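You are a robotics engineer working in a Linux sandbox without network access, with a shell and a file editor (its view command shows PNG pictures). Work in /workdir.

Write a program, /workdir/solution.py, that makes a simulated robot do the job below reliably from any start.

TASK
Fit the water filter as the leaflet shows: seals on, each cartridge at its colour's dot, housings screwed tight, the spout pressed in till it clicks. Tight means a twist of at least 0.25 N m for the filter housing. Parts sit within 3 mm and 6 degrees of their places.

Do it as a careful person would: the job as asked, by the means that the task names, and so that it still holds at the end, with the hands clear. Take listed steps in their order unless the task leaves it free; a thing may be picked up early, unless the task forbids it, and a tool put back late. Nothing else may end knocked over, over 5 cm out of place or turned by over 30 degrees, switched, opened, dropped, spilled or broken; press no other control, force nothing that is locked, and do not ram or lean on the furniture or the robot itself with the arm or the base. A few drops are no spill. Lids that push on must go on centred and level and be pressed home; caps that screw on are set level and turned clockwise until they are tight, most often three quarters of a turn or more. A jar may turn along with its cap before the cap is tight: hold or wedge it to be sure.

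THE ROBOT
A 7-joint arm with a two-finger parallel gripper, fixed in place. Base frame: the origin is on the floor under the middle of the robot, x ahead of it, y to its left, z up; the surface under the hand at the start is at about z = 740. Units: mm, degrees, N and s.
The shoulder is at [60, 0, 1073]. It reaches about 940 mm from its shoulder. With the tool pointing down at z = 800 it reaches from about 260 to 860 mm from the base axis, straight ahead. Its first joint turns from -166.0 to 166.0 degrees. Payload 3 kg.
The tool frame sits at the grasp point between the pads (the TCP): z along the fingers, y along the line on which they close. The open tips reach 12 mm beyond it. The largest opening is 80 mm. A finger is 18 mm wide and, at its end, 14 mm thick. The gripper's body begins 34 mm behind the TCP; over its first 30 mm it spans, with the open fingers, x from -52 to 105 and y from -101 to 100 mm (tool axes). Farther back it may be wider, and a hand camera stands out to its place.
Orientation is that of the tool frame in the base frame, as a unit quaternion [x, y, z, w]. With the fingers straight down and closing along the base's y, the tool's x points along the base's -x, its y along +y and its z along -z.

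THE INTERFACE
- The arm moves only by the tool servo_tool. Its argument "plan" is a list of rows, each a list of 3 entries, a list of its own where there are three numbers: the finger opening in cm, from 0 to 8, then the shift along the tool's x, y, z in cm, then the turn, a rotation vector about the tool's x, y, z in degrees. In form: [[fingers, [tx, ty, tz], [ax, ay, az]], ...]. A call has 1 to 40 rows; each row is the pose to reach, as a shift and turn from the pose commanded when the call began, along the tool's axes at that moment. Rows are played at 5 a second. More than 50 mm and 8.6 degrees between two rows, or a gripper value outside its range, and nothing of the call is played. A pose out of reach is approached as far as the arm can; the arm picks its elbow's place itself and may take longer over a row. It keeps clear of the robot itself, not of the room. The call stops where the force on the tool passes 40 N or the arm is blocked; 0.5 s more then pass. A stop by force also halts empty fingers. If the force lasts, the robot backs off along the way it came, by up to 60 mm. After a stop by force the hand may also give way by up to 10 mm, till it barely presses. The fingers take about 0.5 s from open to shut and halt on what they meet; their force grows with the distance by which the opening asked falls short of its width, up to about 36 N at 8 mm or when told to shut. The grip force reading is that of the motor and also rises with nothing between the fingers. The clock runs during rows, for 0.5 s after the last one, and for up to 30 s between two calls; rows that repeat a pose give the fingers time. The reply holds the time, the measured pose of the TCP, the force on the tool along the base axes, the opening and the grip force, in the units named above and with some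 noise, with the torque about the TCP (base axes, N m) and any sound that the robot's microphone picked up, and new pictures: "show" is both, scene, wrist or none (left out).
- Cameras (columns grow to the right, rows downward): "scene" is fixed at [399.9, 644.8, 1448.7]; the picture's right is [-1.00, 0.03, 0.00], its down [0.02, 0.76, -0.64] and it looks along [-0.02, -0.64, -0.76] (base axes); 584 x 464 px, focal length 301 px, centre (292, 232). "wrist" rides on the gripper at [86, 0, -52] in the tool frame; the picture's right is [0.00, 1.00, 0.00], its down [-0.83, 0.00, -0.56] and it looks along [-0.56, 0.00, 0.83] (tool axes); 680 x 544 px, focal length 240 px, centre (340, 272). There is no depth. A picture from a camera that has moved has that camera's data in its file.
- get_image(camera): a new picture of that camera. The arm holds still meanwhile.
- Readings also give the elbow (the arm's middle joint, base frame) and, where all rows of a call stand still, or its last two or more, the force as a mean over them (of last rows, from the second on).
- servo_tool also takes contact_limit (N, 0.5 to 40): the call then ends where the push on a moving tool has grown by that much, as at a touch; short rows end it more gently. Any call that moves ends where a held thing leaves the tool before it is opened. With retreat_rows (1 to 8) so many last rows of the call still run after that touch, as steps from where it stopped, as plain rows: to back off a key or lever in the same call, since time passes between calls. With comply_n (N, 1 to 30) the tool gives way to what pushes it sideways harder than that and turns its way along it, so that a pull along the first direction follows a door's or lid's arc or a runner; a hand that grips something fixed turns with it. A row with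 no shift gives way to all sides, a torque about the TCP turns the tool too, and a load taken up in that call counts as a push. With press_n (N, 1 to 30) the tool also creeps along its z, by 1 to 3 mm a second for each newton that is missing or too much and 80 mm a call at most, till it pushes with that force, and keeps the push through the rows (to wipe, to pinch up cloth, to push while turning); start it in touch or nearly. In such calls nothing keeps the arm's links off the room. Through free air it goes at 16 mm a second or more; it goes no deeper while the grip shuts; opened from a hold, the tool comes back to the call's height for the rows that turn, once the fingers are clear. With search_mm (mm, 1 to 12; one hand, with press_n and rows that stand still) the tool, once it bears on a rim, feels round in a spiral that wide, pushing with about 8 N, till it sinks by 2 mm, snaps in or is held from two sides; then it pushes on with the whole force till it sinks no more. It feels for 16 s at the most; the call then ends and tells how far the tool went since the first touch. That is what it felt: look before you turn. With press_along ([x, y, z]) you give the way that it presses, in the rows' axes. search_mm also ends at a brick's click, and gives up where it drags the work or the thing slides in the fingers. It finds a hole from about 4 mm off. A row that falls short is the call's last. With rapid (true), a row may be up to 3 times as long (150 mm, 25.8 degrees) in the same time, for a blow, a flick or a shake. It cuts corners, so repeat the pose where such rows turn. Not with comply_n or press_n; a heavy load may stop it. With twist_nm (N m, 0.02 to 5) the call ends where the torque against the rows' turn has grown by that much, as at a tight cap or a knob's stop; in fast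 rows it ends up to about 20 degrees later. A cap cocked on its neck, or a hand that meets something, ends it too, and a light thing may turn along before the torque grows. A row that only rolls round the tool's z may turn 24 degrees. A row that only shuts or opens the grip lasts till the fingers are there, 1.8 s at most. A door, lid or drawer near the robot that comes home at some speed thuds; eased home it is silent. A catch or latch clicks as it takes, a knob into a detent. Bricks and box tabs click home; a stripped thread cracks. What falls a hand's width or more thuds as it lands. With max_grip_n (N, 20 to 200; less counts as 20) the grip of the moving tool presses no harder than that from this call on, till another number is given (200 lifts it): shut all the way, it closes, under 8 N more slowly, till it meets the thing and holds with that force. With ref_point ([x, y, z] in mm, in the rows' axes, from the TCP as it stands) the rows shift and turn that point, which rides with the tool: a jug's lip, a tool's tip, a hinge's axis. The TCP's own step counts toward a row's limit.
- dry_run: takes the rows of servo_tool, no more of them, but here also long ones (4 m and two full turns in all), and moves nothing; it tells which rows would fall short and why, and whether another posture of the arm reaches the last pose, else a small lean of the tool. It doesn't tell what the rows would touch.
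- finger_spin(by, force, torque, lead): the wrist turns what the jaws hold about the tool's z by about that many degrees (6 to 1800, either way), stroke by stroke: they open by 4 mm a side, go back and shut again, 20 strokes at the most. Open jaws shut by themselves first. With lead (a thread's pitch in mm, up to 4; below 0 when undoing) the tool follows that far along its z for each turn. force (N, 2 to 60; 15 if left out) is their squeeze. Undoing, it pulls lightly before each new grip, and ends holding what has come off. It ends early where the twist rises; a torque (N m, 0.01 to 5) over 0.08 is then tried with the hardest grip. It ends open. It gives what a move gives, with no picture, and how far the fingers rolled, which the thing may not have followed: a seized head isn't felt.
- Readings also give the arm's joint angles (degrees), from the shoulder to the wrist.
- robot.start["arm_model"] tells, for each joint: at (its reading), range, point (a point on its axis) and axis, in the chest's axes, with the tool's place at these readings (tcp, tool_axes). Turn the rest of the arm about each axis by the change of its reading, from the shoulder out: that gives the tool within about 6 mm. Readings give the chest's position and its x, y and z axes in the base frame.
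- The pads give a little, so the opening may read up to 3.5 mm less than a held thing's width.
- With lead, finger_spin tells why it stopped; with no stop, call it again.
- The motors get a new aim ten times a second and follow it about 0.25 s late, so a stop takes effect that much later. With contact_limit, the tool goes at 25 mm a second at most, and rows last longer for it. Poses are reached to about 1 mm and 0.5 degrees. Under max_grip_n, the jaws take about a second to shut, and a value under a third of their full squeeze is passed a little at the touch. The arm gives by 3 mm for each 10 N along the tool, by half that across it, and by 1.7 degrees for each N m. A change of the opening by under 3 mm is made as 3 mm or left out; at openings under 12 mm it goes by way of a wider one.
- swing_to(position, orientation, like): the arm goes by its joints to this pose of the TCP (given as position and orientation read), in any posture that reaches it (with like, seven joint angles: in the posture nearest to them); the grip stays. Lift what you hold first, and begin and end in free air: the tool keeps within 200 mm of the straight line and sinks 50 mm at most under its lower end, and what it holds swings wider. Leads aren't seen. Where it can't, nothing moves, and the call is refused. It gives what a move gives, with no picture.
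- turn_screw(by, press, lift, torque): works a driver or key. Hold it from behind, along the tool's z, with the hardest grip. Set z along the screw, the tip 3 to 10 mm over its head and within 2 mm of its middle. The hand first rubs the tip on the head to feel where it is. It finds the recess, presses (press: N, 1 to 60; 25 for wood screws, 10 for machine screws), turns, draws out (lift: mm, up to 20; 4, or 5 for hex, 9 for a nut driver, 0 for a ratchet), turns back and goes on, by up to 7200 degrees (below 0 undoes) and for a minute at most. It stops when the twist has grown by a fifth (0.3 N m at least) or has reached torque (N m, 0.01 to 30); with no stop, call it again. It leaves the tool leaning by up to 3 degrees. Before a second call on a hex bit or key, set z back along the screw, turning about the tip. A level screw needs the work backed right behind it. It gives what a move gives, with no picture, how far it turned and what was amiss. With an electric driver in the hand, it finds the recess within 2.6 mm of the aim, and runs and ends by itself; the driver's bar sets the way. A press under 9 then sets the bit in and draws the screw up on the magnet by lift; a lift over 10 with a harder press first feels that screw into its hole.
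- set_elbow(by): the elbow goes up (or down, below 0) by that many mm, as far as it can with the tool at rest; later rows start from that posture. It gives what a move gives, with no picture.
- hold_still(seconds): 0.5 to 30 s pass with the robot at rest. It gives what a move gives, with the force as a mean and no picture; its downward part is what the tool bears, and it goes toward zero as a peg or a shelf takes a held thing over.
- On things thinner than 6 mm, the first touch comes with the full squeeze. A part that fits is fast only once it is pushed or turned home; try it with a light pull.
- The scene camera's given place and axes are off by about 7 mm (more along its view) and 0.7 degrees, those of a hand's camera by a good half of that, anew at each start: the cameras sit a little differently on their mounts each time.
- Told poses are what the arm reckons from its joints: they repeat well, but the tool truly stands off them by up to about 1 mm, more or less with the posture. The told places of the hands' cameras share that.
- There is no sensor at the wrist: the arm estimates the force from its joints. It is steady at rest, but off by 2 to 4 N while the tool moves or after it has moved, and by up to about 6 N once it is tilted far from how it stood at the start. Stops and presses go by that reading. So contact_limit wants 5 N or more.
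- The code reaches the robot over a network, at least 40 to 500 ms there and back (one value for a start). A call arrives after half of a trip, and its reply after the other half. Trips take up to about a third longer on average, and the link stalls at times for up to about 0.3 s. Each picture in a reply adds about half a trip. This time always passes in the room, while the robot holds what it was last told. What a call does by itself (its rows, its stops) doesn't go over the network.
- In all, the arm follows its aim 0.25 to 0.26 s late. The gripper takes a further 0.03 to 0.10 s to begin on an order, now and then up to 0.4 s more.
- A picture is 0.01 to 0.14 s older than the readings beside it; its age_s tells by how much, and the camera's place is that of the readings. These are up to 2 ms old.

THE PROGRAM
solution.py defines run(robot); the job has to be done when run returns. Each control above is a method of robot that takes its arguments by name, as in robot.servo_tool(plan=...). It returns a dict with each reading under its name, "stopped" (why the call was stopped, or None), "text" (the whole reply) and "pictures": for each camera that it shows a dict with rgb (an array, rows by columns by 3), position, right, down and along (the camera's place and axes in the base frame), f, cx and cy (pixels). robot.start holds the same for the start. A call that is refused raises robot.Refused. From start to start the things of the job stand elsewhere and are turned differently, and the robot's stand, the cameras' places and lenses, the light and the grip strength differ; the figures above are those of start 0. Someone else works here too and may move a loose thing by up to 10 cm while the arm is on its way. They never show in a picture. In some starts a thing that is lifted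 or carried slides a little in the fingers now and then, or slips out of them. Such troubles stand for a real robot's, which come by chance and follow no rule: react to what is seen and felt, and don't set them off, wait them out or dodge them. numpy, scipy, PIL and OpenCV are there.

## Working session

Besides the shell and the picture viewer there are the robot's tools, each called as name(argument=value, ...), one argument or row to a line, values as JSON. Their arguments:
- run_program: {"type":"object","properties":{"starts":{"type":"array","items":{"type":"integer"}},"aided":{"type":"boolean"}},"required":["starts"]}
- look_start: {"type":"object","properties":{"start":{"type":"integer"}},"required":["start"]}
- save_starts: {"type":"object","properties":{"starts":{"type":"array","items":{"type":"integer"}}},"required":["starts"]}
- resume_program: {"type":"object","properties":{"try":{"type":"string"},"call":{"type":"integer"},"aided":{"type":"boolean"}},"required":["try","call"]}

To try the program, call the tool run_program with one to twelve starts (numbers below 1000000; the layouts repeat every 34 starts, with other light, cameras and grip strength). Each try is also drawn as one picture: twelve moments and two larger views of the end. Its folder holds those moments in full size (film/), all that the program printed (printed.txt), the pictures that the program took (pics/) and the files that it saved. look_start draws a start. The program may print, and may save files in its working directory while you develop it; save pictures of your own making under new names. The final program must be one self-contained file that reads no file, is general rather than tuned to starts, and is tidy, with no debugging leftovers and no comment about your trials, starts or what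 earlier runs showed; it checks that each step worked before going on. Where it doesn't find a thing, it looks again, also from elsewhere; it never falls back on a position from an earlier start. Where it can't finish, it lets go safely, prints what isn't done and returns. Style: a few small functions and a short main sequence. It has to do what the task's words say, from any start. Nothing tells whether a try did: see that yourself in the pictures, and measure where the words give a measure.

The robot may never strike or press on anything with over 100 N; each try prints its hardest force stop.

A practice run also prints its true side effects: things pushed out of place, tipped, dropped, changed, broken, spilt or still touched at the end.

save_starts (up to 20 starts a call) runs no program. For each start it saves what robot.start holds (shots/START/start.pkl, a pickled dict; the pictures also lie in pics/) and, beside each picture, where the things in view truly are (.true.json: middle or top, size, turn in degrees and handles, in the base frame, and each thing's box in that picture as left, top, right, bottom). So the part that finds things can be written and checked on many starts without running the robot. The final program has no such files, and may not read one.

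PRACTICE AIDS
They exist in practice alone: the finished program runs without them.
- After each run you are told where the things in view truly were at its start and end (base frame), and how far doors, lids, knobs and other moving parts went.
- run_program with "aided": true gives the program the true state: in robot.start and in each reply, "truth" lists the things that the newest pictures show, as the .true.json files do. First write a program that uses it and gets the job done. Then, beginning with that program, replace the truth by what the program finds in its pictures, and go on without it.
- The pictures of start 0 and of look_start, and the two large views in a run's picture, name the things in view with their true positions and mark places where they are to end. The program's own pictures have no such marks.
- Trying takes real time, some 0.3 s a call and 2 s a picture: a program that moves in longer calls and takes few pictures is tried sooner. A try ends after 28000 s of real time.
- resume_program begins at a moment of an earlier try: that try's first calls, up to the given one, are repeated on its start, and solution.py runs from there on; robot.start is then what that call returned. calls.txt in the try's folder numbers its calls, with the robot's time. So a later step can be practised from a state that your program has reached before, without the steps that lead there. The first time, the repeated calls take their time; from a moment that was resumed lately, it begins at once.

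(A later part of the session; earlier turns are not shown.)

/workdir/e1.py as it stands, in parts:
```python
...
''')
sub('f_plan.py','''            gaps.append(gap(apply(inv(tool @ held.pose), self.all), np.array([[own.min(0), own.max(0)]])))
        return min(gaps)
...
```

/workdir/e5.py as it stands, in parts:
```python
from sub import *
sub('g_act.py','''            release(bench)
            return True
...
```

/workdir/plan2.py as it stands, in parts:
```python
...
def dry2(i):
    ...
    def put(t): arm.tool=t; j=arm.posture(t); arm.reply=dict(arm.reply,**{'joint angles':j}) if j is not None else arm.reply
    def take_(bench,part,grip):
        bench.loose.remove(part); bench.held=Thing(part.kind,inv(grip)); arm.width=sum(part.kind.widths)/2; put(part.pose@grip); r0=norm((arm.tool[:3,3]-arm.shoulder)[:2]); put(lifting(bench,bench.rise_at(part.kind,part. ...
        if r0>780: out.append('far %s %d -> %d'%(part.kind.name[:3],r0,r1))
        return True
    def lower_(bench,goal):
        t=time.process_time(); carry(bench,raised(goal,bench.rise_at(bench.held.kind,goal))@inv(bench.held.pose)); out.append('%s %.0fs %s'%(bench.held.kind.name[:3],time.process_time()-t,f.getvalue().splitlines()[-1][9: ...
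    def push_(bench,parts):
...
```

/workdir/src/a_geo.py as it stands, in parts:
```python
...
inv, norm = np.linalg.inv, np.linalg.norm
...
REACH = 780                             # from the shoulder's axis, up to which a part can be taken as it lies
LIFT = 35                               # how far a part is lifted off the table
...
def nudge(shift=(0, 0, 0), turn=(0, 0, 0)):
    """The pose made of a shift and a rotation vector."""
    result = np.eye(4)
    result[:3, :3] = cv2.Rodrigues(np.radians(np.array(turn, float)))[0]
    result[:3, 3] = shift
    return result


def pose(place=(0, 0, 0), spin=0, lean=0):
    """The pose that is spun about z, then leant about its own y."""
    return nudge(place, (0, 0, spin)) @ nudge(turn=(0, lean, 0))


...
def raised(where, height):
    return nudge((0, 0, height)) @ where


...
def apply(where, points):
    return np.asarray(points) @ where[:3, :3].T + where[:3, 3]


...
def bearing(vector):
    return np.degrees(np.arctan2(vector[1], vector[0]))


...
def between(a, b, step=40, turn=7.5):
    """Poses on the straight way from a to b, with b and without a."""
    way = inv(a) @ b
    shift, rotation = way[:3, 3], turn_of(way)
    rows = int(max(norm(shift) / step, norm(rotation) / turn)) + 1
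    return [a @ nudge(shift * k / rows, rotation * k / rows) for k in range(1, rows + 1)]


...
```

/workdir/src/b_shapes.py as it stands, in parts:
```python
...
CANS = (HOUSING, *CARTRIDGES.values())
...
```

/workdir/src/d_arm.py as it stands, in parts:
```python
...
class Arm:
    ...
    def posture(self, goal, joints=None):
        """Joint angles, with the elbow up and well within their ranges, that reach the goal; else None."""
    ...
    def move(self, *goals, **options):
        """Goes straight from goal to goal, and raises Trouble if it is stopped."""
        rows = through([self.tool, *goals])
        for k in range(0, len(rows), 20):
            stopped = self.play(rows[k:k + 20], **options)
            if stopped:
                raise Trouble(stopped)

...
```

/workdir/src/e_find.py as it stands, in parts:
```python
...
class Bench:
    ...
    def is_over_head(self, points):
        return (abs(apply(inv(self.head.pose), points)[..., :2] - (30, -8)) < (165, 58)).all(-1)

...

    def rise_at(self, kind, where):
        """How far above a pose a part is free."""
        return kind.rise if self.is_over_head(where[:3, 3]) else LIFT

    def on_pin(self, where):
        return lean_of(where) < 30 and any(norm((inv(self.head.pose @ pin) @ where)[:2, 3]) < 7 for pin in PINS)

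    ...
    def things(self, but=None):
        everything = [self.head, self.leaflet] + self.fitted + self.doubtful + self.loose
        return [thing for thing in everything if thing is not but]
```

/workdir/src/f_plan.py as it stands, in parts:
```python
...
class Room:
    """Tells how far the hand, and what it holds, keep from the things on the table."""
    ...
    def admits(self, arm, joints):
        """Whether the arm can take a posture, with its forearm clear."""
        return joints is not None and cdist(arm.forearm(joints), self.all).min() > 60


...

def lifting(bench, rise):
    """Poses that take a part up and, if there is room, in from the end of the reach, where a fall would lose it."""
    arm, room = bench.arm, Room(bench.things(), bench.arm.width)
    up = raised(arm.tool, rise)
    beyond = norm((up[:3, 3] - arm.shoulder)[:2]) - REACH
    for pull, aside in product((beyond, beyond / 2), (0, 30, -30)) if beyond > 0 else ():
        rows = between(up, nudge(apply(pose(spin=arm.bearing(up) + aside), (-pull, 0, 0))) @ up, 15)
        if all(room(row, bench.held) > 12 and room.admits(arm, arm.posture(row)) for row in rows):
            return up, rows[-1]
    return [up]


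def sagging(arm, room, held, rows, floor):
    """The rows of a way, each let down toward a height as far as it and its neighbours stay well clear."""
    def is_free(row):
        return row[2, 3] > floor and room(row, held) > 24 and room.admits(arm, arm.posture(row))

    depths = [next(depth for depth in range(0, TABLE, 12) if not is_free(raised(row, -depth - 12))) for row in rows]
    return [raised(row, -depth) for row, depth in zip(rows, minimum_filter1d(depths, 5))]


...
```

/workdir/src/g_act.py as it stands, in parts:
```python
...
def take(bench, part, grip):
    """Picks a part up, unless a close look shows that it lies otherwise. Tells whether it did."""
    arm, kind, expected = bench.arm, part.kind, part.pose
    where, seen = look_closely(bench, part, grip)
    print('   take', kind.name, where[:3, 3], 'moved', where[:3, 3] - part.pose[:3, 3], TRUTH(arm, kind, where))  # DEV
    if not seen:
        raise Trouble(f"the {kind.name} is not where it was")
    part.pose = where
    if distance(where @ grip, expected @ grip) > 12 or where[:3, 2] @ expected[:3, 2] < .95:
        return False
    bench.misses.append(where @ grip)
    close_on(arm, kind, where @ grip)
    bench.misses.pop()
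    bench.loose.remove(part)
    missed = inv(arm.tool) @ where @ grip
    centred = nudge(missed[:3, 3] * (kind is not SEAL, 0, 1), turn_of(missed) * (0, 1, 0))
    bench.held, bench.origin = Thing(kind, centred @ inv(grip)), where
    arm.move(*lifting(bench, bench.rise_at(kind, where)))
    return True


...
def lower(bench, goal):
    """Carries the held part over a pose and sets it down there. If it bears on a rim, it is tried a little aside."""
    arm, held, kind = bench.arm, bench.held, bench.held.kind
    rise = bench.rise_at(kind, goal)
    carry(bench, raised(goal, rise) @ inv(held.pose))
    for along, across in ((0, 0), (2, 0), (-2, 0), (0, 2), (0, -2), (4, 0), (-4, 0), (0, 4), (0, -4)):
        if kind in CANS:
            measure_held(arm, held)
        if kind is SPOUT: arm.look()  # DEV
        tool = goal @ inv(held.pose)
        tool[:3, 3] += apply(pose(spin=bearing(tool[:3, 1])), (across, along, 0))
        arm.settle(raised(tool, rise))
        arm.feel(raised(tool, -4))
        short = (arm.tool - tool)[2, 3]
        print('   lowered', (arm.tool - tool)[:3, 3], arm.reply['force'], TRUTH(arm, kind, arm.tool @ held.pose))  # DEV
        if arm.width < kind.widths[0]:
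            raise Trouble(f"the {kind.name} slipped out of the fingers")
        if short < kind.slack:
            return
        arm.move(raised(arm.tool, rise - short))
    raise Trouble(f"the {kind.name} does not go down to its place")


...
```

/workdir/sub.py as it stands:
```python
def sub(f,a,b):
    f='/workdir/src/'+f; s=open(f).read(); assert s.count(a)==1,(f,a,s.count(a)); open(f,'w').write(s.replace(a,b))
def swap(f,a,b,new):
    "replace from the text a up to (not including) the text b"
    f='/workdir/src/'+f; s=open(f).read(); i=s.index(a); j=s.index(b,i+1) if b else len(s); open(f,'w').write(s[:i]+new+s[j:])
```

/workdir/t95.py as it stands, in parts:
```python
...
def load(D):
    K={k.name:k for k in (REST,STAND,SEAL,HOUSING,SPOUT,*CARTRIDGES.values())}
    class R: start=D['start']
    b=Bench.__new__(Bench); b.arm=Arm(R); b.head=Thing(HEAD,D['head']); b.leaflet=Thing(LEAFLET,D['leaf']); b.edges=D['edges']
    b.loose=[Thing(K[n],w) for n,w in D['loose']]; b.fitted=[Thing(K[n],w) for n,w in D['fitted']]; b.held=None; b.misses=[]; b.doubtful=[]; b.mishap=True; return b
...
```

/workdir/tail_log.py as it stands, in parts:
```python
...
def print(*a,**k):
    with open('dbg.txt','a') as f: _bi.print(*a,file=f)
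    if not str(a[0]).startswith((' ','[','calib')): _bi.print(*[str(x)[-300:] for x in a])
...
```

run_program(
  starts=[174,175,176,177,178,179,180,181,182,183,196,184],
  aided=false,
)

```text
start 174: the program ran to its end; ended at 1232 s after 495 calls; force stops 0; side effects: none; picture: runs/039_start174/film.png
truly, at the start (base frame, mm): black seal middle [513.0, -541.0, 754.0], turned -128.0 degrees; white cartridge middle [622.0, -276.0, 775.0], turned 60.0 degrees; black seal middle [464.0, -604.0, 754.0], turned -128.0 degrees; black cartridge middle [583.0, -447.0, 775.0], turned 50.0 degrees; black seal middle [415.0, -668.0, 754.0], turned -128.0 degrees; orange cartridge middle [389.0, -280.0, 775.0], turned 104.0 degrees; filter housing middle [116.0, -595.0, 767.0], turned -50.0 degrees; filter housing middle [118.0, -768.0, 767.0], turned -34.0 degrees; filter housing middle [205.0, -745.0, 790.0], turned -135.0 degrees; spout middle [307.0, -766.0, 818.0], turned -57.0 degrees; seal rest middle [464.0, -604.0, 746.0], turned -128.0 degrees
truly, at the end (base frame, mm): white cartridge middle [434.0, -469.0, 821.0], turned 34.0 degrees; black cartridge middle [373.0, -528.0, 821.0], turned 28.0 degrees; orange cartridge middle [313.0, -589.0, 821.0], turned 80.0 degrees; filter housing middle [433.0, -469.0, 825.0], turned -135.0 degrees; filter housing middle [313.0, -589.0, 825.0], turned -165.0 degrees; filter housing middle [373.0, -529.0, 825.0], turned -122.0 degrees; spout middle [244.0, -618.0, 841.0], turned -136.0 degrees; spout stand middle [332.0, -750.0, 754.0], turned -148.0 degrees; seal rest middle [462.0, -605.0, 746.0], turned -128.0 degrees; leaflet middle [551.0, -758.0, 873.0], turned -137.0 degrees
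A try failed: stopped in row 5: the held thing left the tool; the commanded pose is now the measured one

start 175: the program ran to its end; ended at 839 s after 355 calls; force stops 0; side effects: none; picture: runs/039_start175/film.png
truly, at the start (base frame, mm): black seal middle [822.0, 184.0, 754.0], turned -90.0 degrees; white cartridge middle [705.0, 335.0, 775.0], turned -96.0 degrees; black seal middle [822.0, 104.0, 754.0], turned -90.0 degrees; black cartridge middle [577.0, 238.0, 775.0], turned -109.0 degrees; black seal middle [822.0, 24.0, 754.0], turned -90.0 degrees; orange cartridge middle [518.0, 158.0, 775.0], turned 160.0 degrees; filter housing middle [554.0, -242.0, 767.0], turned 40.0 degrees; filter housing middle [769.0, -382.0, 767.0], turned -15.0 degrees; filter housing middle [768.0, -262.0, 767.0], turned 48.0 degrees; spout middle [802.0, -145.0, 818.0], turned 7.0 degrees
truly, at the end (base frame, mm): white cartridge middle [688.0, 125.0, 821.0], turned -111.0 degrees; black cartridge middle [688.0, 40.0, 821.0], turned -134.0 degrees; orange cartridge middle [688.0, -44.0, 821.0], turned 142.0 degrees; filter housing middle [688.0, 125.0, 825.0], turned -49.0 degrees; filter housing middle [688.0, 40.0, 825.0], turned -80.0 degrees; filter housing middle [688.0, -45.0, 825.0], turned -86.0 degrees; spout middle [660.0, -115.0, 841.0], turned -90.0 degrees; spout stand middle [798.0, -116.0, 754.0], turned -83.0 degrees; seal rest middle [822.0, 104.0, 746.0], turned -90.0 degrees; leaflet middle [976.0, -31.0, 873.0], turned -92.0 degrees

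start 176: the program ran to its end; ended at 1111 s after 492 calls; force stops 1, the hardest at 40 N; side effects: none; picture: runs/039_start176/film.png
truly, at the start (base frame, mm): black seal middle [756.0, 302.0, 754.0], turned -102.0 degrees; white cartridge middle [584.0, 498.0, 775.0], turned -155.0 degrees; black seal middle [740.0, 224.0, 754.0], turned -102.0 degrees; black cartridge middle [650.0, 447.0, 775.0], turned 179.0 degrees; black seal middle [724.0, 145.0, 754.0], turned -102.0 degrees; orange cartridge middle [575.0, 337.0, 775.0], turned 25.0 degrees; filter housing middle [557.0, -144.0, 767.0], turned -14.0 degrees; filter housing middle [676.0, -220.0, 767.0], turned 76.0 degrees; filter housing middle [688.0, -94.0, 790.0], turned -92.0 degrees; spout middle [752.0, -34.0, 818.0], turned 11.0 degrees
truly, at the end (base frame, mm): white cartridge middle [638.0, 276.0, 821.0], turned -170.0 degrees; black cartridge middle [638.0, 191.0, 821.0], turned 157.0 degrees; orange cartridge middle [638.0, 105.0, 821.0], turned 4.0 degrees; filter housing middle [638.0, 105.0, 825.0], turned -55.0 degrees; filter housing middle [638.0, 275.0, 825.0], turned -54.0 degrees; filter housing middle [638.0, 190.0, 825.0], turned -68.0 degrees; spout middle [610.0, 35.0, 841.0], turned -90.0 degrees; spout stand middle [746.0, -4.0, 754.0], turned -78.0 degrees; seal rest middle [740.0, 224.0, 746.0], turned -102.0 degrees; leaflet middle [917.0, 177.0, 873.0], turned -92.0 degrees
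A try failed: stopped in row 1: the held thing left the tool; the commanded pose is now the measured one
A try failed: stopped in row 1: the held thing left the tool; the commanded pose is now the measured one

start 177: the program ran to its end; ended at 1132 s after 485 calls; force stops 0; side effects: none; picture: runs/039_start177/film.png
truly, at the start (base frame, mm): black seal middle [767.0, 297.0, 754.0], turned -92.0 degrees; white cartridge middle [534.0, 445.0, 775.0], turned 46.0 degrees; black seal middle [764.0, 217.0, 754.0], turned -92.0 degrees; black cartridge middle [723.0, 416.0, 775.0], turned 145.0 degrees; black seal middle [761.0, 137.0, 754.0], turned -92.0 degrees; orange cartridge middle [526.0, 284.0, 775.0], turned -122.0 degrees; filter housing middle [485.0, -67.0, 767.0], turned 179.0 degrees; filter housing middle [614.0, -190.0, 767.0], turned 172.0 degrees; filter housing middle [826.0, -165.0, 767.0], turned -17.0 degrees; spout middle [714.0, -3.0, 818.0], turned -22.0 degrees; spout stand middle [725.0, 25.0, 754.0], turned -112.0 degrees
truly, at the end (base frame, mm): white cartridge middle [638.0, 275.0, 821.0], turned 30.0 degrees; black cartridge middle [638.0, 190.0, 821.0], turned 138.0 degrees; orange cartridge middle [638.0, 105.0, 821.0], turned -144.0 degrees; filter housing middle [638.0, 190.0, 825.0], turned -53.0 degrees; filter housing middle [638.0, 275.0, 825.0], turned 68.0 degrees; filter housing middle [638.0, 105.0, 825.0], turned -32.0 degrees; spout middle [610.0, 35.0, 841.0], turned -91.0 degrees; spout stand middle [725.0, 25.0, 754.0], turned -112.0 degrees; seal rest middle [764.0, 218.0, 746.0], turned -92.0 degrees; leaflet middle [919.0, 126.0, 873.0], turned -93.0 degrees
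A try failed: the housing is not where it was
A try failed: stopped in row 9: the held thing left the tool; the commanded pose is now the measured one

start 178: the program ran to its end; ended at 1278 s after 548 calls; force stops 0; side effects: none; picture: runs/039_start178/film.png
truly, at the start (base frame, mm): black seal middle [748.0, 299.0, 754.0], turned -97.0 degrees; white cartridge middle [542.0, 508.0, 775.0], turned 145.0 degrees; black seal middle [739.0, 220.0, 754.0], turned -97.0 degrees; black cartridge middle [620.0, 422.0, 775.0], turned -149.0 degrees; black seal middle [730.0, 140.0, 754.0], turned -97.0 degrees; orange cartridge middle [456.0, 389.0, 775.0], turned 96.0 degrees; filter housing middle [568.0, -56.0, 767.0], turned -149.0 degrees; filter housing middle [575.0, -205.0, 767.0], turned -78.0 degrees; filter housing middle [764.0, -182.0, 767.0], turned 93.0 degrees; spout middle [751.0, -15.0, 818.0], turned 12.0 degrees
truly, at the end (base frame, mm): white cartridge middle [638.0, 276.0, 821.0], turned 124.0 degrees; black cartridge middle [638.0, 190.0, 821.0], turned -164.0 degrees; orange cartridge middle [638.0, 105.0, 821.0], turned 75.0 degrees; filter housing middle [638.0, 275.0, 825.0], turned 7.0 degrees; filter housing middle [638.0, 105.0, 825.0], turned -61.0 degrees; filter housing middle [638.0, 190.0, 825.0], turned -68.0 degrees; spout middle [610.0, 35.0, 841.0], turned -90.0 degrees; spout stand middle [744.0, 15.0, 754.0], turned -77.0 degrees; seal rest middle [739.0, 219.0, 746.0], turned -97.0 degrees; leaflet middle [928.0, 161.0, 873.0], turned -91.0 degrees
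A try failed: the housing does not go down to its place

start 179: the program ran to its end; ended at 1014 s after 441 calls; force stops 1, the hardest at 40 N; side effects: none; picture: runs/039_start179/film.png
truly, at the start (base frame, mm): black seal middle [738.0, 476.0, 754.0], turned -96.0 degrees; white cartridge middle [436.0, 483.0, 775.0], turned -35.0 degrees; black seal middle [729.0, 396.0, 754.0], turned -96.0 degrees; black cartridge middle [659.0, 505.0, 775.0], turned 21.0 degrees; black seal middle [721.0, 317.0, 754.0], turned -96.0 degrees; orange cartridge middle [519.0, 362.0, 775.0], turned -170.0 degrees; filter housing middle [555.0, 69.0, 767.0], turned -171.0 degrees; filter housing middle [524.0, -74.0, 767.0], turned 154.0 degrees; filter housing middle [723.0, -26.0, 790.0], turned -70.0 degrees; spout middle [757.0, 97.0, 818.0], turned 11.0 degrees
truly, at the end (base frame, mm): white cartridge middle [638.0, 376.0, 821.0], turned -53.0 degrees; black cartridge middle [638.0, 291.0, 821.0], turned 7.0 degrees; orange cartridge middle [638.0, 205.0, 821.0], turned -180.0 degrees; filter housing middle [638.0, 375.0, 825.0], turned -39.0 degrees; filter housing middle [638.0, 205.0, 825.0], turned -52.0 degrees; filter housing middle [638.0, 290.0, 825.0], turned -43.0 degrees; spout middle [610.0, 135.0, 841.0], turned -89.0 degrees; spout stand middle [751.0, 126.0, 754.0], turned -80.0 degrees; seal rest middle [730.0, 396.0, 746.0], turned -96.0 degrees; leaflet middle [925.0, 255.0, 873.0], turned -87.0 degrees
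A try failed: the housing is not where it was

start 180: the program ran to its end; ended at 924 s after 395 calls; force stops 0; side effects: none; picture: runs/039_start180/film.png
truly, at the start (base frame, mm): black seal middle [730.0, 307.0, 754.0], turned -80.0 degrees; white cartridge middle [637.0, 493.0, 775.0], turned -125.0 degrees; black seal middle [745.0, 228.0, 754.0], turned -80.0 degrees; black cartridge middle [702.0, 401.0, 775.0], turned 42.0 degrees; black seal middle [759.0, 150.0, 754.0], turned -80.0 degrees; orange cartridge middle [512.0, 414.0, 775.0], turned -48.0 degrees; filter housing middle [515.0, -66.0, 767.0], turned -24.0 degrees; filter housing middle [563.0, -202.0, 767.0], turned -156.0 degrees; filter housing middle [743.0, -127.0, 767.0], turned -39.0 degrees; spout middle [732.0, 10.0, 818.0], turned 6.0 degrees
truly, at the end (base frame, mm): white cartridge middle [638.0, 275.0, 821.0], turned -137.0 degrees; black cartridge middle [638.0, 190.0, 821.0], turned 23.0 degrees; orange cartridge middle [638.0, 105.0, 821.0], turned -87.0 degrees; filter housing middle [638.0, 105.0, 825.0], turned -69.0 degrees; filter housing middle [638.0, 190.0, 825.0], turned -39.0 degrees; filter housing middle [638.0, 275.0, 825.0], turned -25.0 degrees; spout middle [610.0, 35.0, 841.0], turned -91.0 degrees; spout stand middle [729.0, 40.0, 754.0], turned -84.0 degrees; seal rest middle [745.0, 225.0, 746.0], turned -80.0 degrees; leaflet middle [922.0, 185.0, 873.0], turned -91.0 degrees

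start 181: the program ran to its end; ended at 905 s after 323 calls; force stops 0; side effects: none; picture: runs/039_start181/film.png
truly, at the start (base frame, mm): black seal middle [846.0, -197.0, 754.0], turned -128.0 degrees; white cartridge middle [833.0, 28.0, 775.0], turned 25.0 degrees; black seal middle [797.0, -260.0, 754.0], turned -128.0 degrees; black cartridge middle [848.0, -98.0, 775.0], turned -129.0 degrees; black seal middle [747.0, -323.0, 754.0], turned -128.0 degrees; orange cartridge middle [671.0, 19.0, 775.0], turned 52.0 degrees; filter housing middle [509.0, -252.0, 767.0], turned -121.0 degrees; filter housing middle [394.0, -408.0, 767.0], turned -84.0 degrees; filter housing middle [562.0, -477.0, 790.0], turned -118.0 degrees; spout middle [642.0, -419.0, 818.0], turned -47.0 degrees
truly, at the end (base frame, mm): white cartridge middle [752.0, -151.0, 821.0], turned 5.0 degrees; black cartridge middle [692.0, -211.0, 821.0], turned -144.0 degrees; orange cartridge middle [632.0, -271.0, 821.0], turned 30.0 degrees; filter housing middle [752.0, -151.0, 825.0], turned -61.0 degrees; filter housing middle [631.0, -271.0, 825.0], turned -91.0 degrees; filter housing middle [692.0, -211.0, 825.0], turned -105.0 degrees; spout middle [562.0, -300.0, 841.0], turned -135.0 degrees; spout stand middle [663.0, -398.0, 754.0], turned -136.0 degrees; seal rest middle [797.0, -260.0, 746.0], turned -128.0 degrees; leaflet middle [819.0, -480.0, 873.0], turned -138.0 degrees

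start 182: the program ran to its end; ended at 870 s after 364 calls; force stops 0; side effects: none; picture: runs/039_start182/film.png
truly, at the start (base frame, mm): black seal middle [760.0, 366.0, 754.0], turned -90.0 degrees; white cartridge middle [541.0, 451.0, 775.0], turned -14.0 degrees; black seal middle [760.0, 286.0, 754.0], turned -90.0 degrees; black cartridge middle [660.0, 387.0, 775.0], turned -112.0 degrees; black seal middle [761.0, 206.0, 754.0], turned -90.0 degrees; orange cartridge middle [468.0, 280.0, 775.0], turned -77.0 degrees; filter housing middle [461.0, 110.0, 767.0], turned -15.0 degrees; filter housing middle [584.0, -211.0, 767.0], turned 171.0 degrees; filter housing middle [707.0, -93.0, 767.0], turned 90.0 degrees; spout middle [723.0, 9.0, 818.0], turned -13.0 degrees
truly, at the end (base frame, mm): white cartridge middle [638.0, 276.0, 821.0], turned -25.0 degrees; black cartridge middle [638.0, 191.0, 821.0], turned -122.0 degrees; orange cartridge middle [638.0, 105.0, 821.0], turned -100.0 degrees; filter housing middle [638.0, 275.0, 825.0], turned -46.0 degrees; filter housing middle [638.0, 190.0, 825.0], turned -31.0 degrees; filter housing middle [638.0, 105.0, 825.0], turned -85.0 degrees; spout middle [610.0, 35.0, 841.0], turned -90.0 degrees; spout stand middle [728.0, 38.0, 754.0], turned -102.0 degrees; leaflet middle [918.0, 37.0, 873.0], turned -87.0 degrees; seal rest middle [760.0, 286.0, 746.0], turned -90.0 degrees

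start 183: the program ran to its end; ended at 1844 s after 742 calls; force stops 0; side effects: none; picture: runs/039_start183/film.png
truly, at the start (base frame, mm): black seal middle [769.0, 453.0, 754.0], turned -109.0 degrees; white cartridge middle [649.0, 675.0, 775.0], turned 20.0 degrees; black seal middle [742.0, 378.0, 754.0], turned -109.0 degrees; black cartridge middle [705.0, 594.0, 775.0], turned 120.0 degrees; black seal middle [715.0, 303.0, 754.0], turned -109.0 degrees; orange cartridge middle [530.0, 583.0, 775.0], turned -159.0 degrees; filter housing middle [453.0, 81.0, 767.0], turned 73.0 degrees; filter housing middle [618.0, -139.0, 767.0], turned -135.0 degrees; filter housing middle [717.0, -5.0, 767.0], turned -128.0 degrees; spout middle [749.0, 112.0, 818.0], turned 2.0 degrees
truly, at the end (base frame, mm): black seal middle [638.0, 376.0, 772.0], turned -111.0 degrees; white cartridge middle [668.0, 728.0, 758.0], turned -18.0 degrees; black seal middle [638.0, 291.0, 772.0], turned -116.0 degrees; black cartridge middle [638.0, 290.0, 821.0], turned -165.0 degrees; orange cartridge middle [638.0, 205.0, 821.0], turned 168.0 degrees; filter housing middle [439.0, 262.0, 790.0], turned -30.0 degrees; filter housing middle [603.0, -207.0, 790.0], turned -90.0 degrees; filter housing middle [678.0, -48.0, 790.0], turned -75.0 degrees; spout middle [749.0, 112.0, 818.0], turned 2.0 degrees; seal rest middle [743.0, 381.0, 746.0], turned -109.0 degrees; leaflet middle [929.0, 265.0, 873.0], turned -89.0 degrees; spout stand middle [748.0, 142.0, 754.0], turned -88.0 degrees
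A try failed: stopped in row 4: the held thing left the tool; the commanded pose is now the measured one
A try failed: stopped in row 7: the held thing left the tool; the commanded pose is now the measured one
A try failed: there is no way to take the white cartridge
A try failed: there is no way to take the white cartridge
A try failed: there is no way to take the white cartridge
A try failed: there is no way to take the white cartridge
A try failed: there is no way to take the white cartridge
A try failed: there is no way to take the white cartridge
A try failed: there is no way to take the white cartridge
A try failed: there is no way to take the white cartridge
A try failed: there is no way to take the white cartridge
A try failed: there is no way to take the white cartridge
Not done: cartridges, housings, spout (too many tries failed)

start 196: the program ran to its end; ended at 927 s after 359 calls; force stops 0; side effects: none; picture: runs/039_start196/film.png
truly, at the start (base frame, mm): black seal middle [767.0, 449.0, 754.0], turned -95.0 degrees; white cartridge middle [522.0, 716.0, 775.0], turned 136.0 degrees; black seal middle [761.0, 369.0, 754.0], turned -95.0 degrees; black cartridge middle [751.0, 540.0, 775.0], turned -47.0 degrees; black seal middle [754.0, 290.0, 754.0], turned -95.0 degrees; orange cartridge middle [515.0, 513.0, 775.0], turned 102.0 degrees; filter housing middle [433.0, 145.0, 767.0], turned 178.0 degrees; filter housing middle [687.0, -30.0, 767.0], turned -55.0 degrees; filter housing middle [660.0, 77.0, 790.0], turned -60.0 degrees; spout middle [732.0, 153.0, 818.0], turned 1.0 degrees
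truly, at the end (base frame, mm): white cartridge middle [638.0, 426.0, 821.0], turned 129.0 degrees; black cartridge middle [638.0, 341.0, 821.0], turned -147.0 degrees; orange cartridge middle [638.0, 256.0, 821.0], turned 81.0 degrees; filter housing middle [638.0, 255.0, 825.0], turned -55.0 degrees; filter housing middle [638.0, 340.0, 825.0], turned -33.0 degrees; filter housing middle [638.0, 425.0, 825.0], turned -34.0 degrees; spout middle [610.0, 185.0, 841.0], turned -90.0 degrees; spout stand middle [731.0, 182.0, 754.0], turned -88.0 degrees; seal rest middle [761.0, 367.0, 746.0], turned -94.0 degrees; leaflet middle [914.0, 270.0, 873.0], turned -89.0 degrees

start 184: the program ran to its end; ended at 1000 s after 442 calls; force stops 0; side effects: none; picture: runs/039_start184/film.png
truly, at the start (base frame, mm): black seal middle [816.0, 239.0, 754.0], turned -102.0 degrees; white cartridge middle [591.0, 458.0, 775.0], turned 31.0 degrees; black seal middle [799.0, 161.0, 754.0], turned -102.0 degrees; black cartridge middle [807.0, 360.0, 775.0], turned 54.0 degrees; black seal middle [782.0, 83.0, 754.0], turned -102.0 degrees; orange cartridge middle [633.0, 288.0, 775.0], turned 162.0 degrees; filter housing middle [570.0, 14.0, 767.0], turned -81.0 degrees; filter housing middle [597.0, -190.0, 767.0], turned 89.0 degrees; filter housing middle [745.0, -184.0, 767.0], turned 17.0 degrees; spout middle [772.0, -58.0, 818.0], turned 1.0 degrees
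truly, at the end (base frame, mm): white cartridge middle [688.0, 225.0, 821.0], turned 12.0 degrees; black cartridge middle [688.0, 141.0, 821.0], turned 41.0 degrees; orange cartridge middle [688.0, 56.0, 821.0], turned 149.0 degrees; filter housing middle [688.0, 225.0, 825.0], turned -80.0 degrees; filter housing middle [688.0, 140.0, 825.0], turned -63.0 degrees; filter housing middle [688.0, 55.0, 825.0], turned -71.0 degrees; spout middle [660.0, -14.0, 841.0], turned -91.0 degrees; spout stand middle [771.0, -29.0, 754.0], turned -89.0 degrees; seal rest middle [799.0, 161.0, 746.0], turned -102.0 degrees; leaflet middle [975.0, 102.0, 873.0], turned -92.0 degrees
A try failed: stopped in row 1: the held thing left the tool; the commanded pose is now the measured one
```

```bash
cd /workdir && f(){ grep -v 'spout in' | cut -c1-${1:-250}| sed 's/stopped in row/row/; s/the force on the tool changed by as much.*/touch/; s/; the commanded.*//; s/(the readings.*//'; }; echo == 183; grep -m2 -B5 -A4 'A try failed' runs/039_start183/dbg.txt | f 300; echo == 178; grep -B32 -A8 'A try failed' runs/039_start178/dbg.txt | grep -v '   #' | f 200; python - <<'E'
import pickle,numpy as np
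L=pickle.load(open('/workdir/runs/039_start183/log.pkl','rb'))['log']
ks=[i for i,e in enumerate(L) if 'left the tool' in str(e.get('stopped'))]
for k in ks:
    for e in L[k-4:k+2]: print(round(e['t'],1),e['call'],e['position'],e['width'],e['grip_force'] if 'grip_force' in e else '',len(e['args'].get('plan',[])),e.get('heard'))
    print()
E
```

```text
== 183
   lowered [-0.01 -0.56 -0.2 ] [0.5, 0.1, 0.6] 
   choose whi 90 44/0/168 44/0/72
   support 0.89
   take white cartridge [647.99 675.18 775.  ] moved [0.26 0.21 0.  ] 
   #202 servo_tool [627.9 578.3 835.2] 0.0 row 4: the held thing left the tool
A try failed: row 4: the held thing left the tool
   loose [('sea', -91, 105, 0, 0), ('spo', 148, 110, 0, 0), ('hou', 28, -199, 50, 0), ('hou', 337, 40, 50, 0), ('hou', 497, -36, 50, 0), ('whi', -441, 31, 18, 90), ('bla', -303, 67, 35, 0), ('ora', -293, -107, 35, 0), ('spo', 148, 110, 7, 1)]
[243] black cartridge
--
   choose ora 0 0/0/38 0/0/41
   support 0.87
   take orange cartridge [529.71 583.22 775.  ] moved [-0.21  0.22  0.  ] 
   carry [(47, '99 100 101 113 198 198 198 197 196 195'), (31, '96 101 105 122 137 140 142 143 131 118 117 141 141')]
   #287 servo_tool [560.9 512.4 844.7] 10.2 row 7: the held thing left the tool
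A try failed: row 7: the held thing left the tool
   loose [('sea', -91, 105, 0, 0), ('spo', 148, 110, 0, 0), ('hou', 497, -35, 50, 0), ('hou', 28, -199, 50, 0), ('hou', 337, 40, 50, 0), ('whi', -438, 30, 18, 90), ('ora', -258, -89, 35, 0), ('spo', 148, 110, 7, 1)]
[328] white cartridge
== 178
   choose hou 55 46/0/295 45/0/105
   choose hou 12 1/0/290 1/0/105
   support 0.82
   take housing [ 764.41 -181.    767.2 ] moved [ 0.65 -0.17  0.  ] 
   carry [(31, '63 76 90 92 117 142 143 143 143 143 142 142 140 115 101 87'), (37, '63 79 95 111 150 153 154 156 156 155 118 92 89 73 68 63 63 63')]
   held [-2.1   0.17 -0.89] [ 0.03 -2.77  0.3 ] 0.45 0.6 
   lowered [0.15 0.23 3.19] [-1.3, 0.0, 1.0] 
   held [-0.05  0.15 -0.27] [ 0.28 -0.33  0.  ] 0.58 0.56 
   lowered [-0.11  0.06  3.69] [0.0, -0.3, 0.7] 
   held [-0.12  0.02  0.31] [ 0.14 -0.11  0.13] 0.56 0.58 
   lowered [0.38 0.9  3.25] [1.1, -0.5, -0.1] 
   held [-0.17 -0.23 -0.13] [ 0.1  -0.26 -0.05] 0.6 0.63 
   lowered [-0.1  -0.2   3.56] [0.3, -1.1, -0.5] 
   held [ 0.6   0.07 -0.06] [0.01 0.11 0.09] 0.58 0.57 
   lowered [-0.32  0.62  3.77] [-1.3, -0.3, 0.8] 
   held [-0.05 -0.05  0.41] [ 0.18 -0.08  0.14] 0.57 0.61 
   lowered [ 0.44 -0.78  3.41] [0.8, -1.9, 1.2] 
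   held [-0.28  0.59 -0.11] [ 0.19 -0.15  0.03] 0.57 0.64 
   lowered [0.4  0.45 3.53] [0.0, -0.7, -0.6] 
   held [ 0.17 -0.36 -0.06] [ 0.05 -0.16 -0.14] 0.61 0.61 
   lowered [-0.65 -0.82  3.5 ] [1.2, 0.3, -0.6] 
   held [-0.07  0.11  0.01] [ 0.1   0.05 -0.  ] 0.56 0.59 
   lowered [-0.04  0.27  3.55] [0.3, 0.2, -0.1] 
A try failed: the housing does not go down to its place
   carry [(32, '99 101 127 140 142 142 143 143 142 142 129 104 102 88 63'), (34, '90 102 103 92 104 116 117 129 128 152 152 151 151 150 150 90 78 66')]
   held [1.51 0.04 1.04] [ 0.27  0.9  -0.39] 0.35 0.57 
   lowered [ 1.2  -0.52  1.94] [-0.1, 0.1, 0.8] 
   loose [('sea', -29, 101, 0, 0), ('spo', 176, 107, 0, 0), ('hou', 323, -56, 50, 0), ('hou', 372, 126, 27, 91), ('hou', 487, -35, 50, 0), ('whi', -318, -96, 35, 0), ('bla', -231, -18, 35, 0), ('ora',
[298] black cartridge
457.4 servo_tool [647.9, 675.1, 801.0] 62.0 0.0 1 None
458.5 servo_tool [648.7, 675.5, 799.9] 62.0 0.0 1 None
459.6 servo_tool [647.5, 675.1, 799.8] 62.0 0.0 1 None
462.1 servo_tool [647.5, 675.2, 800.1] 34.1 18.2 3 None
464.1 servo_tool [627.9, 578.3, 835.2] 0.0 17.2 4 None
465.4 servo_tool [627.9, 578.4, 835.2] 0.0 16.7 2 None

645.1 servo_tool [529.7, 583.2, 800.2] 61.8 0.0 1 None
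646.1 servo_tool [529.5, 583.0, 800.2] 61.8 0.0 1 None
648.6 servo_tool [529.5, 583.1, 800.3] 33.9 17.1 3 None
649.8 servo_tool [529.7, 583.7, 834.9] 33.9 17.6 1 None
654.2 servo_tool [560.9, 512.4, 844.7] 10.2 0.0 20 None
655.5 servo_tool [561.1, 512.4, 844.8] 0.0 14.8 2 None
```

```bash
cd /workdir && export OMP_NUM_THREADS=1 OPENBLAS_NUM_THREADS=1 && grep -h -B2 'take black' runs/038_start162/dbg.txt | head -3 | cut -c1-100; python - <<'E'
from sub import *
swap('f_plan.py','def lifting','def sagging','''def drawing_in(bench):
    """Poses that bring a part in, low over the table, from the end of the reach, where a fall would lose it."""
    arm, room = bench.arm, Room(bench.things(), bench.arm.width)
    low = raised(arm.tool, 5)
    beyond = norm((low[:3, 3] - arm.shoulder)[:2]) - REACH
    for pull, aside in product((beyond + 40, beyond, beyond / 2), (0, 20, -20, 40, -40)) if beyond > 0 else ():
        rows = between(low, nudge(apply(pose(spin=arm.bearing(low) + aside), (-pull, 0, 0))) @ low, 15)
        if all(room(raised(row, 8), bench.held) > 10 and room.admits(arm, arm.posture(row)) for row in rows):
            return [low, *rows]
    return []


''')
swap('e_find.py','    def rise_at','    def on_pin','')
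sub('g_act.py','''    arm.move(*lifting(bench, bench.rise_at(kind, where)))
''','''    if kind in CANS:
        arm.move(*drawing_in(bench))
    arm.move(raised(arm.tool, kind.rise if bench.is_over_head(where[:3, 3]) else LIFT))
''')
sub('g_act.py','''    rise = bench.rise_at(kind, goal)
''','''    rise, slack = (kind.rise, kind.slack) if bench.is_over_head(goal[:3, 3]) else (LIFT, 12)
''')
sub('g_act.py','if short < kind.slack:','if short < slack:')
s=open('/workdir/plan2.py').read()
s=s.replace("put(lifting(bench,bench.rise_at(part.kind,part.pose))[-1]); r1","put(raised(([arm.tool]+(drawing_in(bench) if part.kind in CANS else []))[-1],35)); r1").replace("bench.rise_at(bench.held.kind,goal)","bench.held.kind.rise if bench.is_over_head(goal[:3,3]) else LIFT").replace("if r0>780:","if r0>780 and part.kind in CANS:")
open('/workdir/plan2.py','w').write(s)
E
./build.sh; timeout 570 python plan2.py 2 3 7 9 11 13 14 16 17 23 25 26 27 29 31 32 > plan2.out 2>&1; grep -c == plan2.out; grep '!!\|Error' plan2.out; awk '/==/{l=$2} /^far/{printf "%s:%s %s>%s; ", l,$2,$3,$5}' plan2.out; echo; awk '/==/{l=$2} /len/{ if (($5<10 && $1!~/^@0\//) || $7>12 || $9>0) print l, $0}' plan2.out | head
```

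```text
   choose bla 50 37/0/174 37/0/74
   support 0.59
   take black cartridge [750.51 539.96 775.  ] moved [1.04 0.62 0.  ] 
16
2:whi 785>739; 2:bla 854>770; 3:bla 828>783; 7:bla 782>742; 9:bla 783>780; 11:bla 794>780; 13:whi 895>810; 13:bla 876>780; 14:bla 829>745; 16:whi 812>740; 17:whi 818>739; 23:bla 852>769; 25:bla 815>745; 26:bla 877>749; 26:whi 852>740; 27:bla 814>759; 29:whi 846>740; 29:bla 783>750; 31:bla 883>844; 32:bla 806>756; 
32    @63/97 len 325 clear 16 jump 39 unreach 9
```

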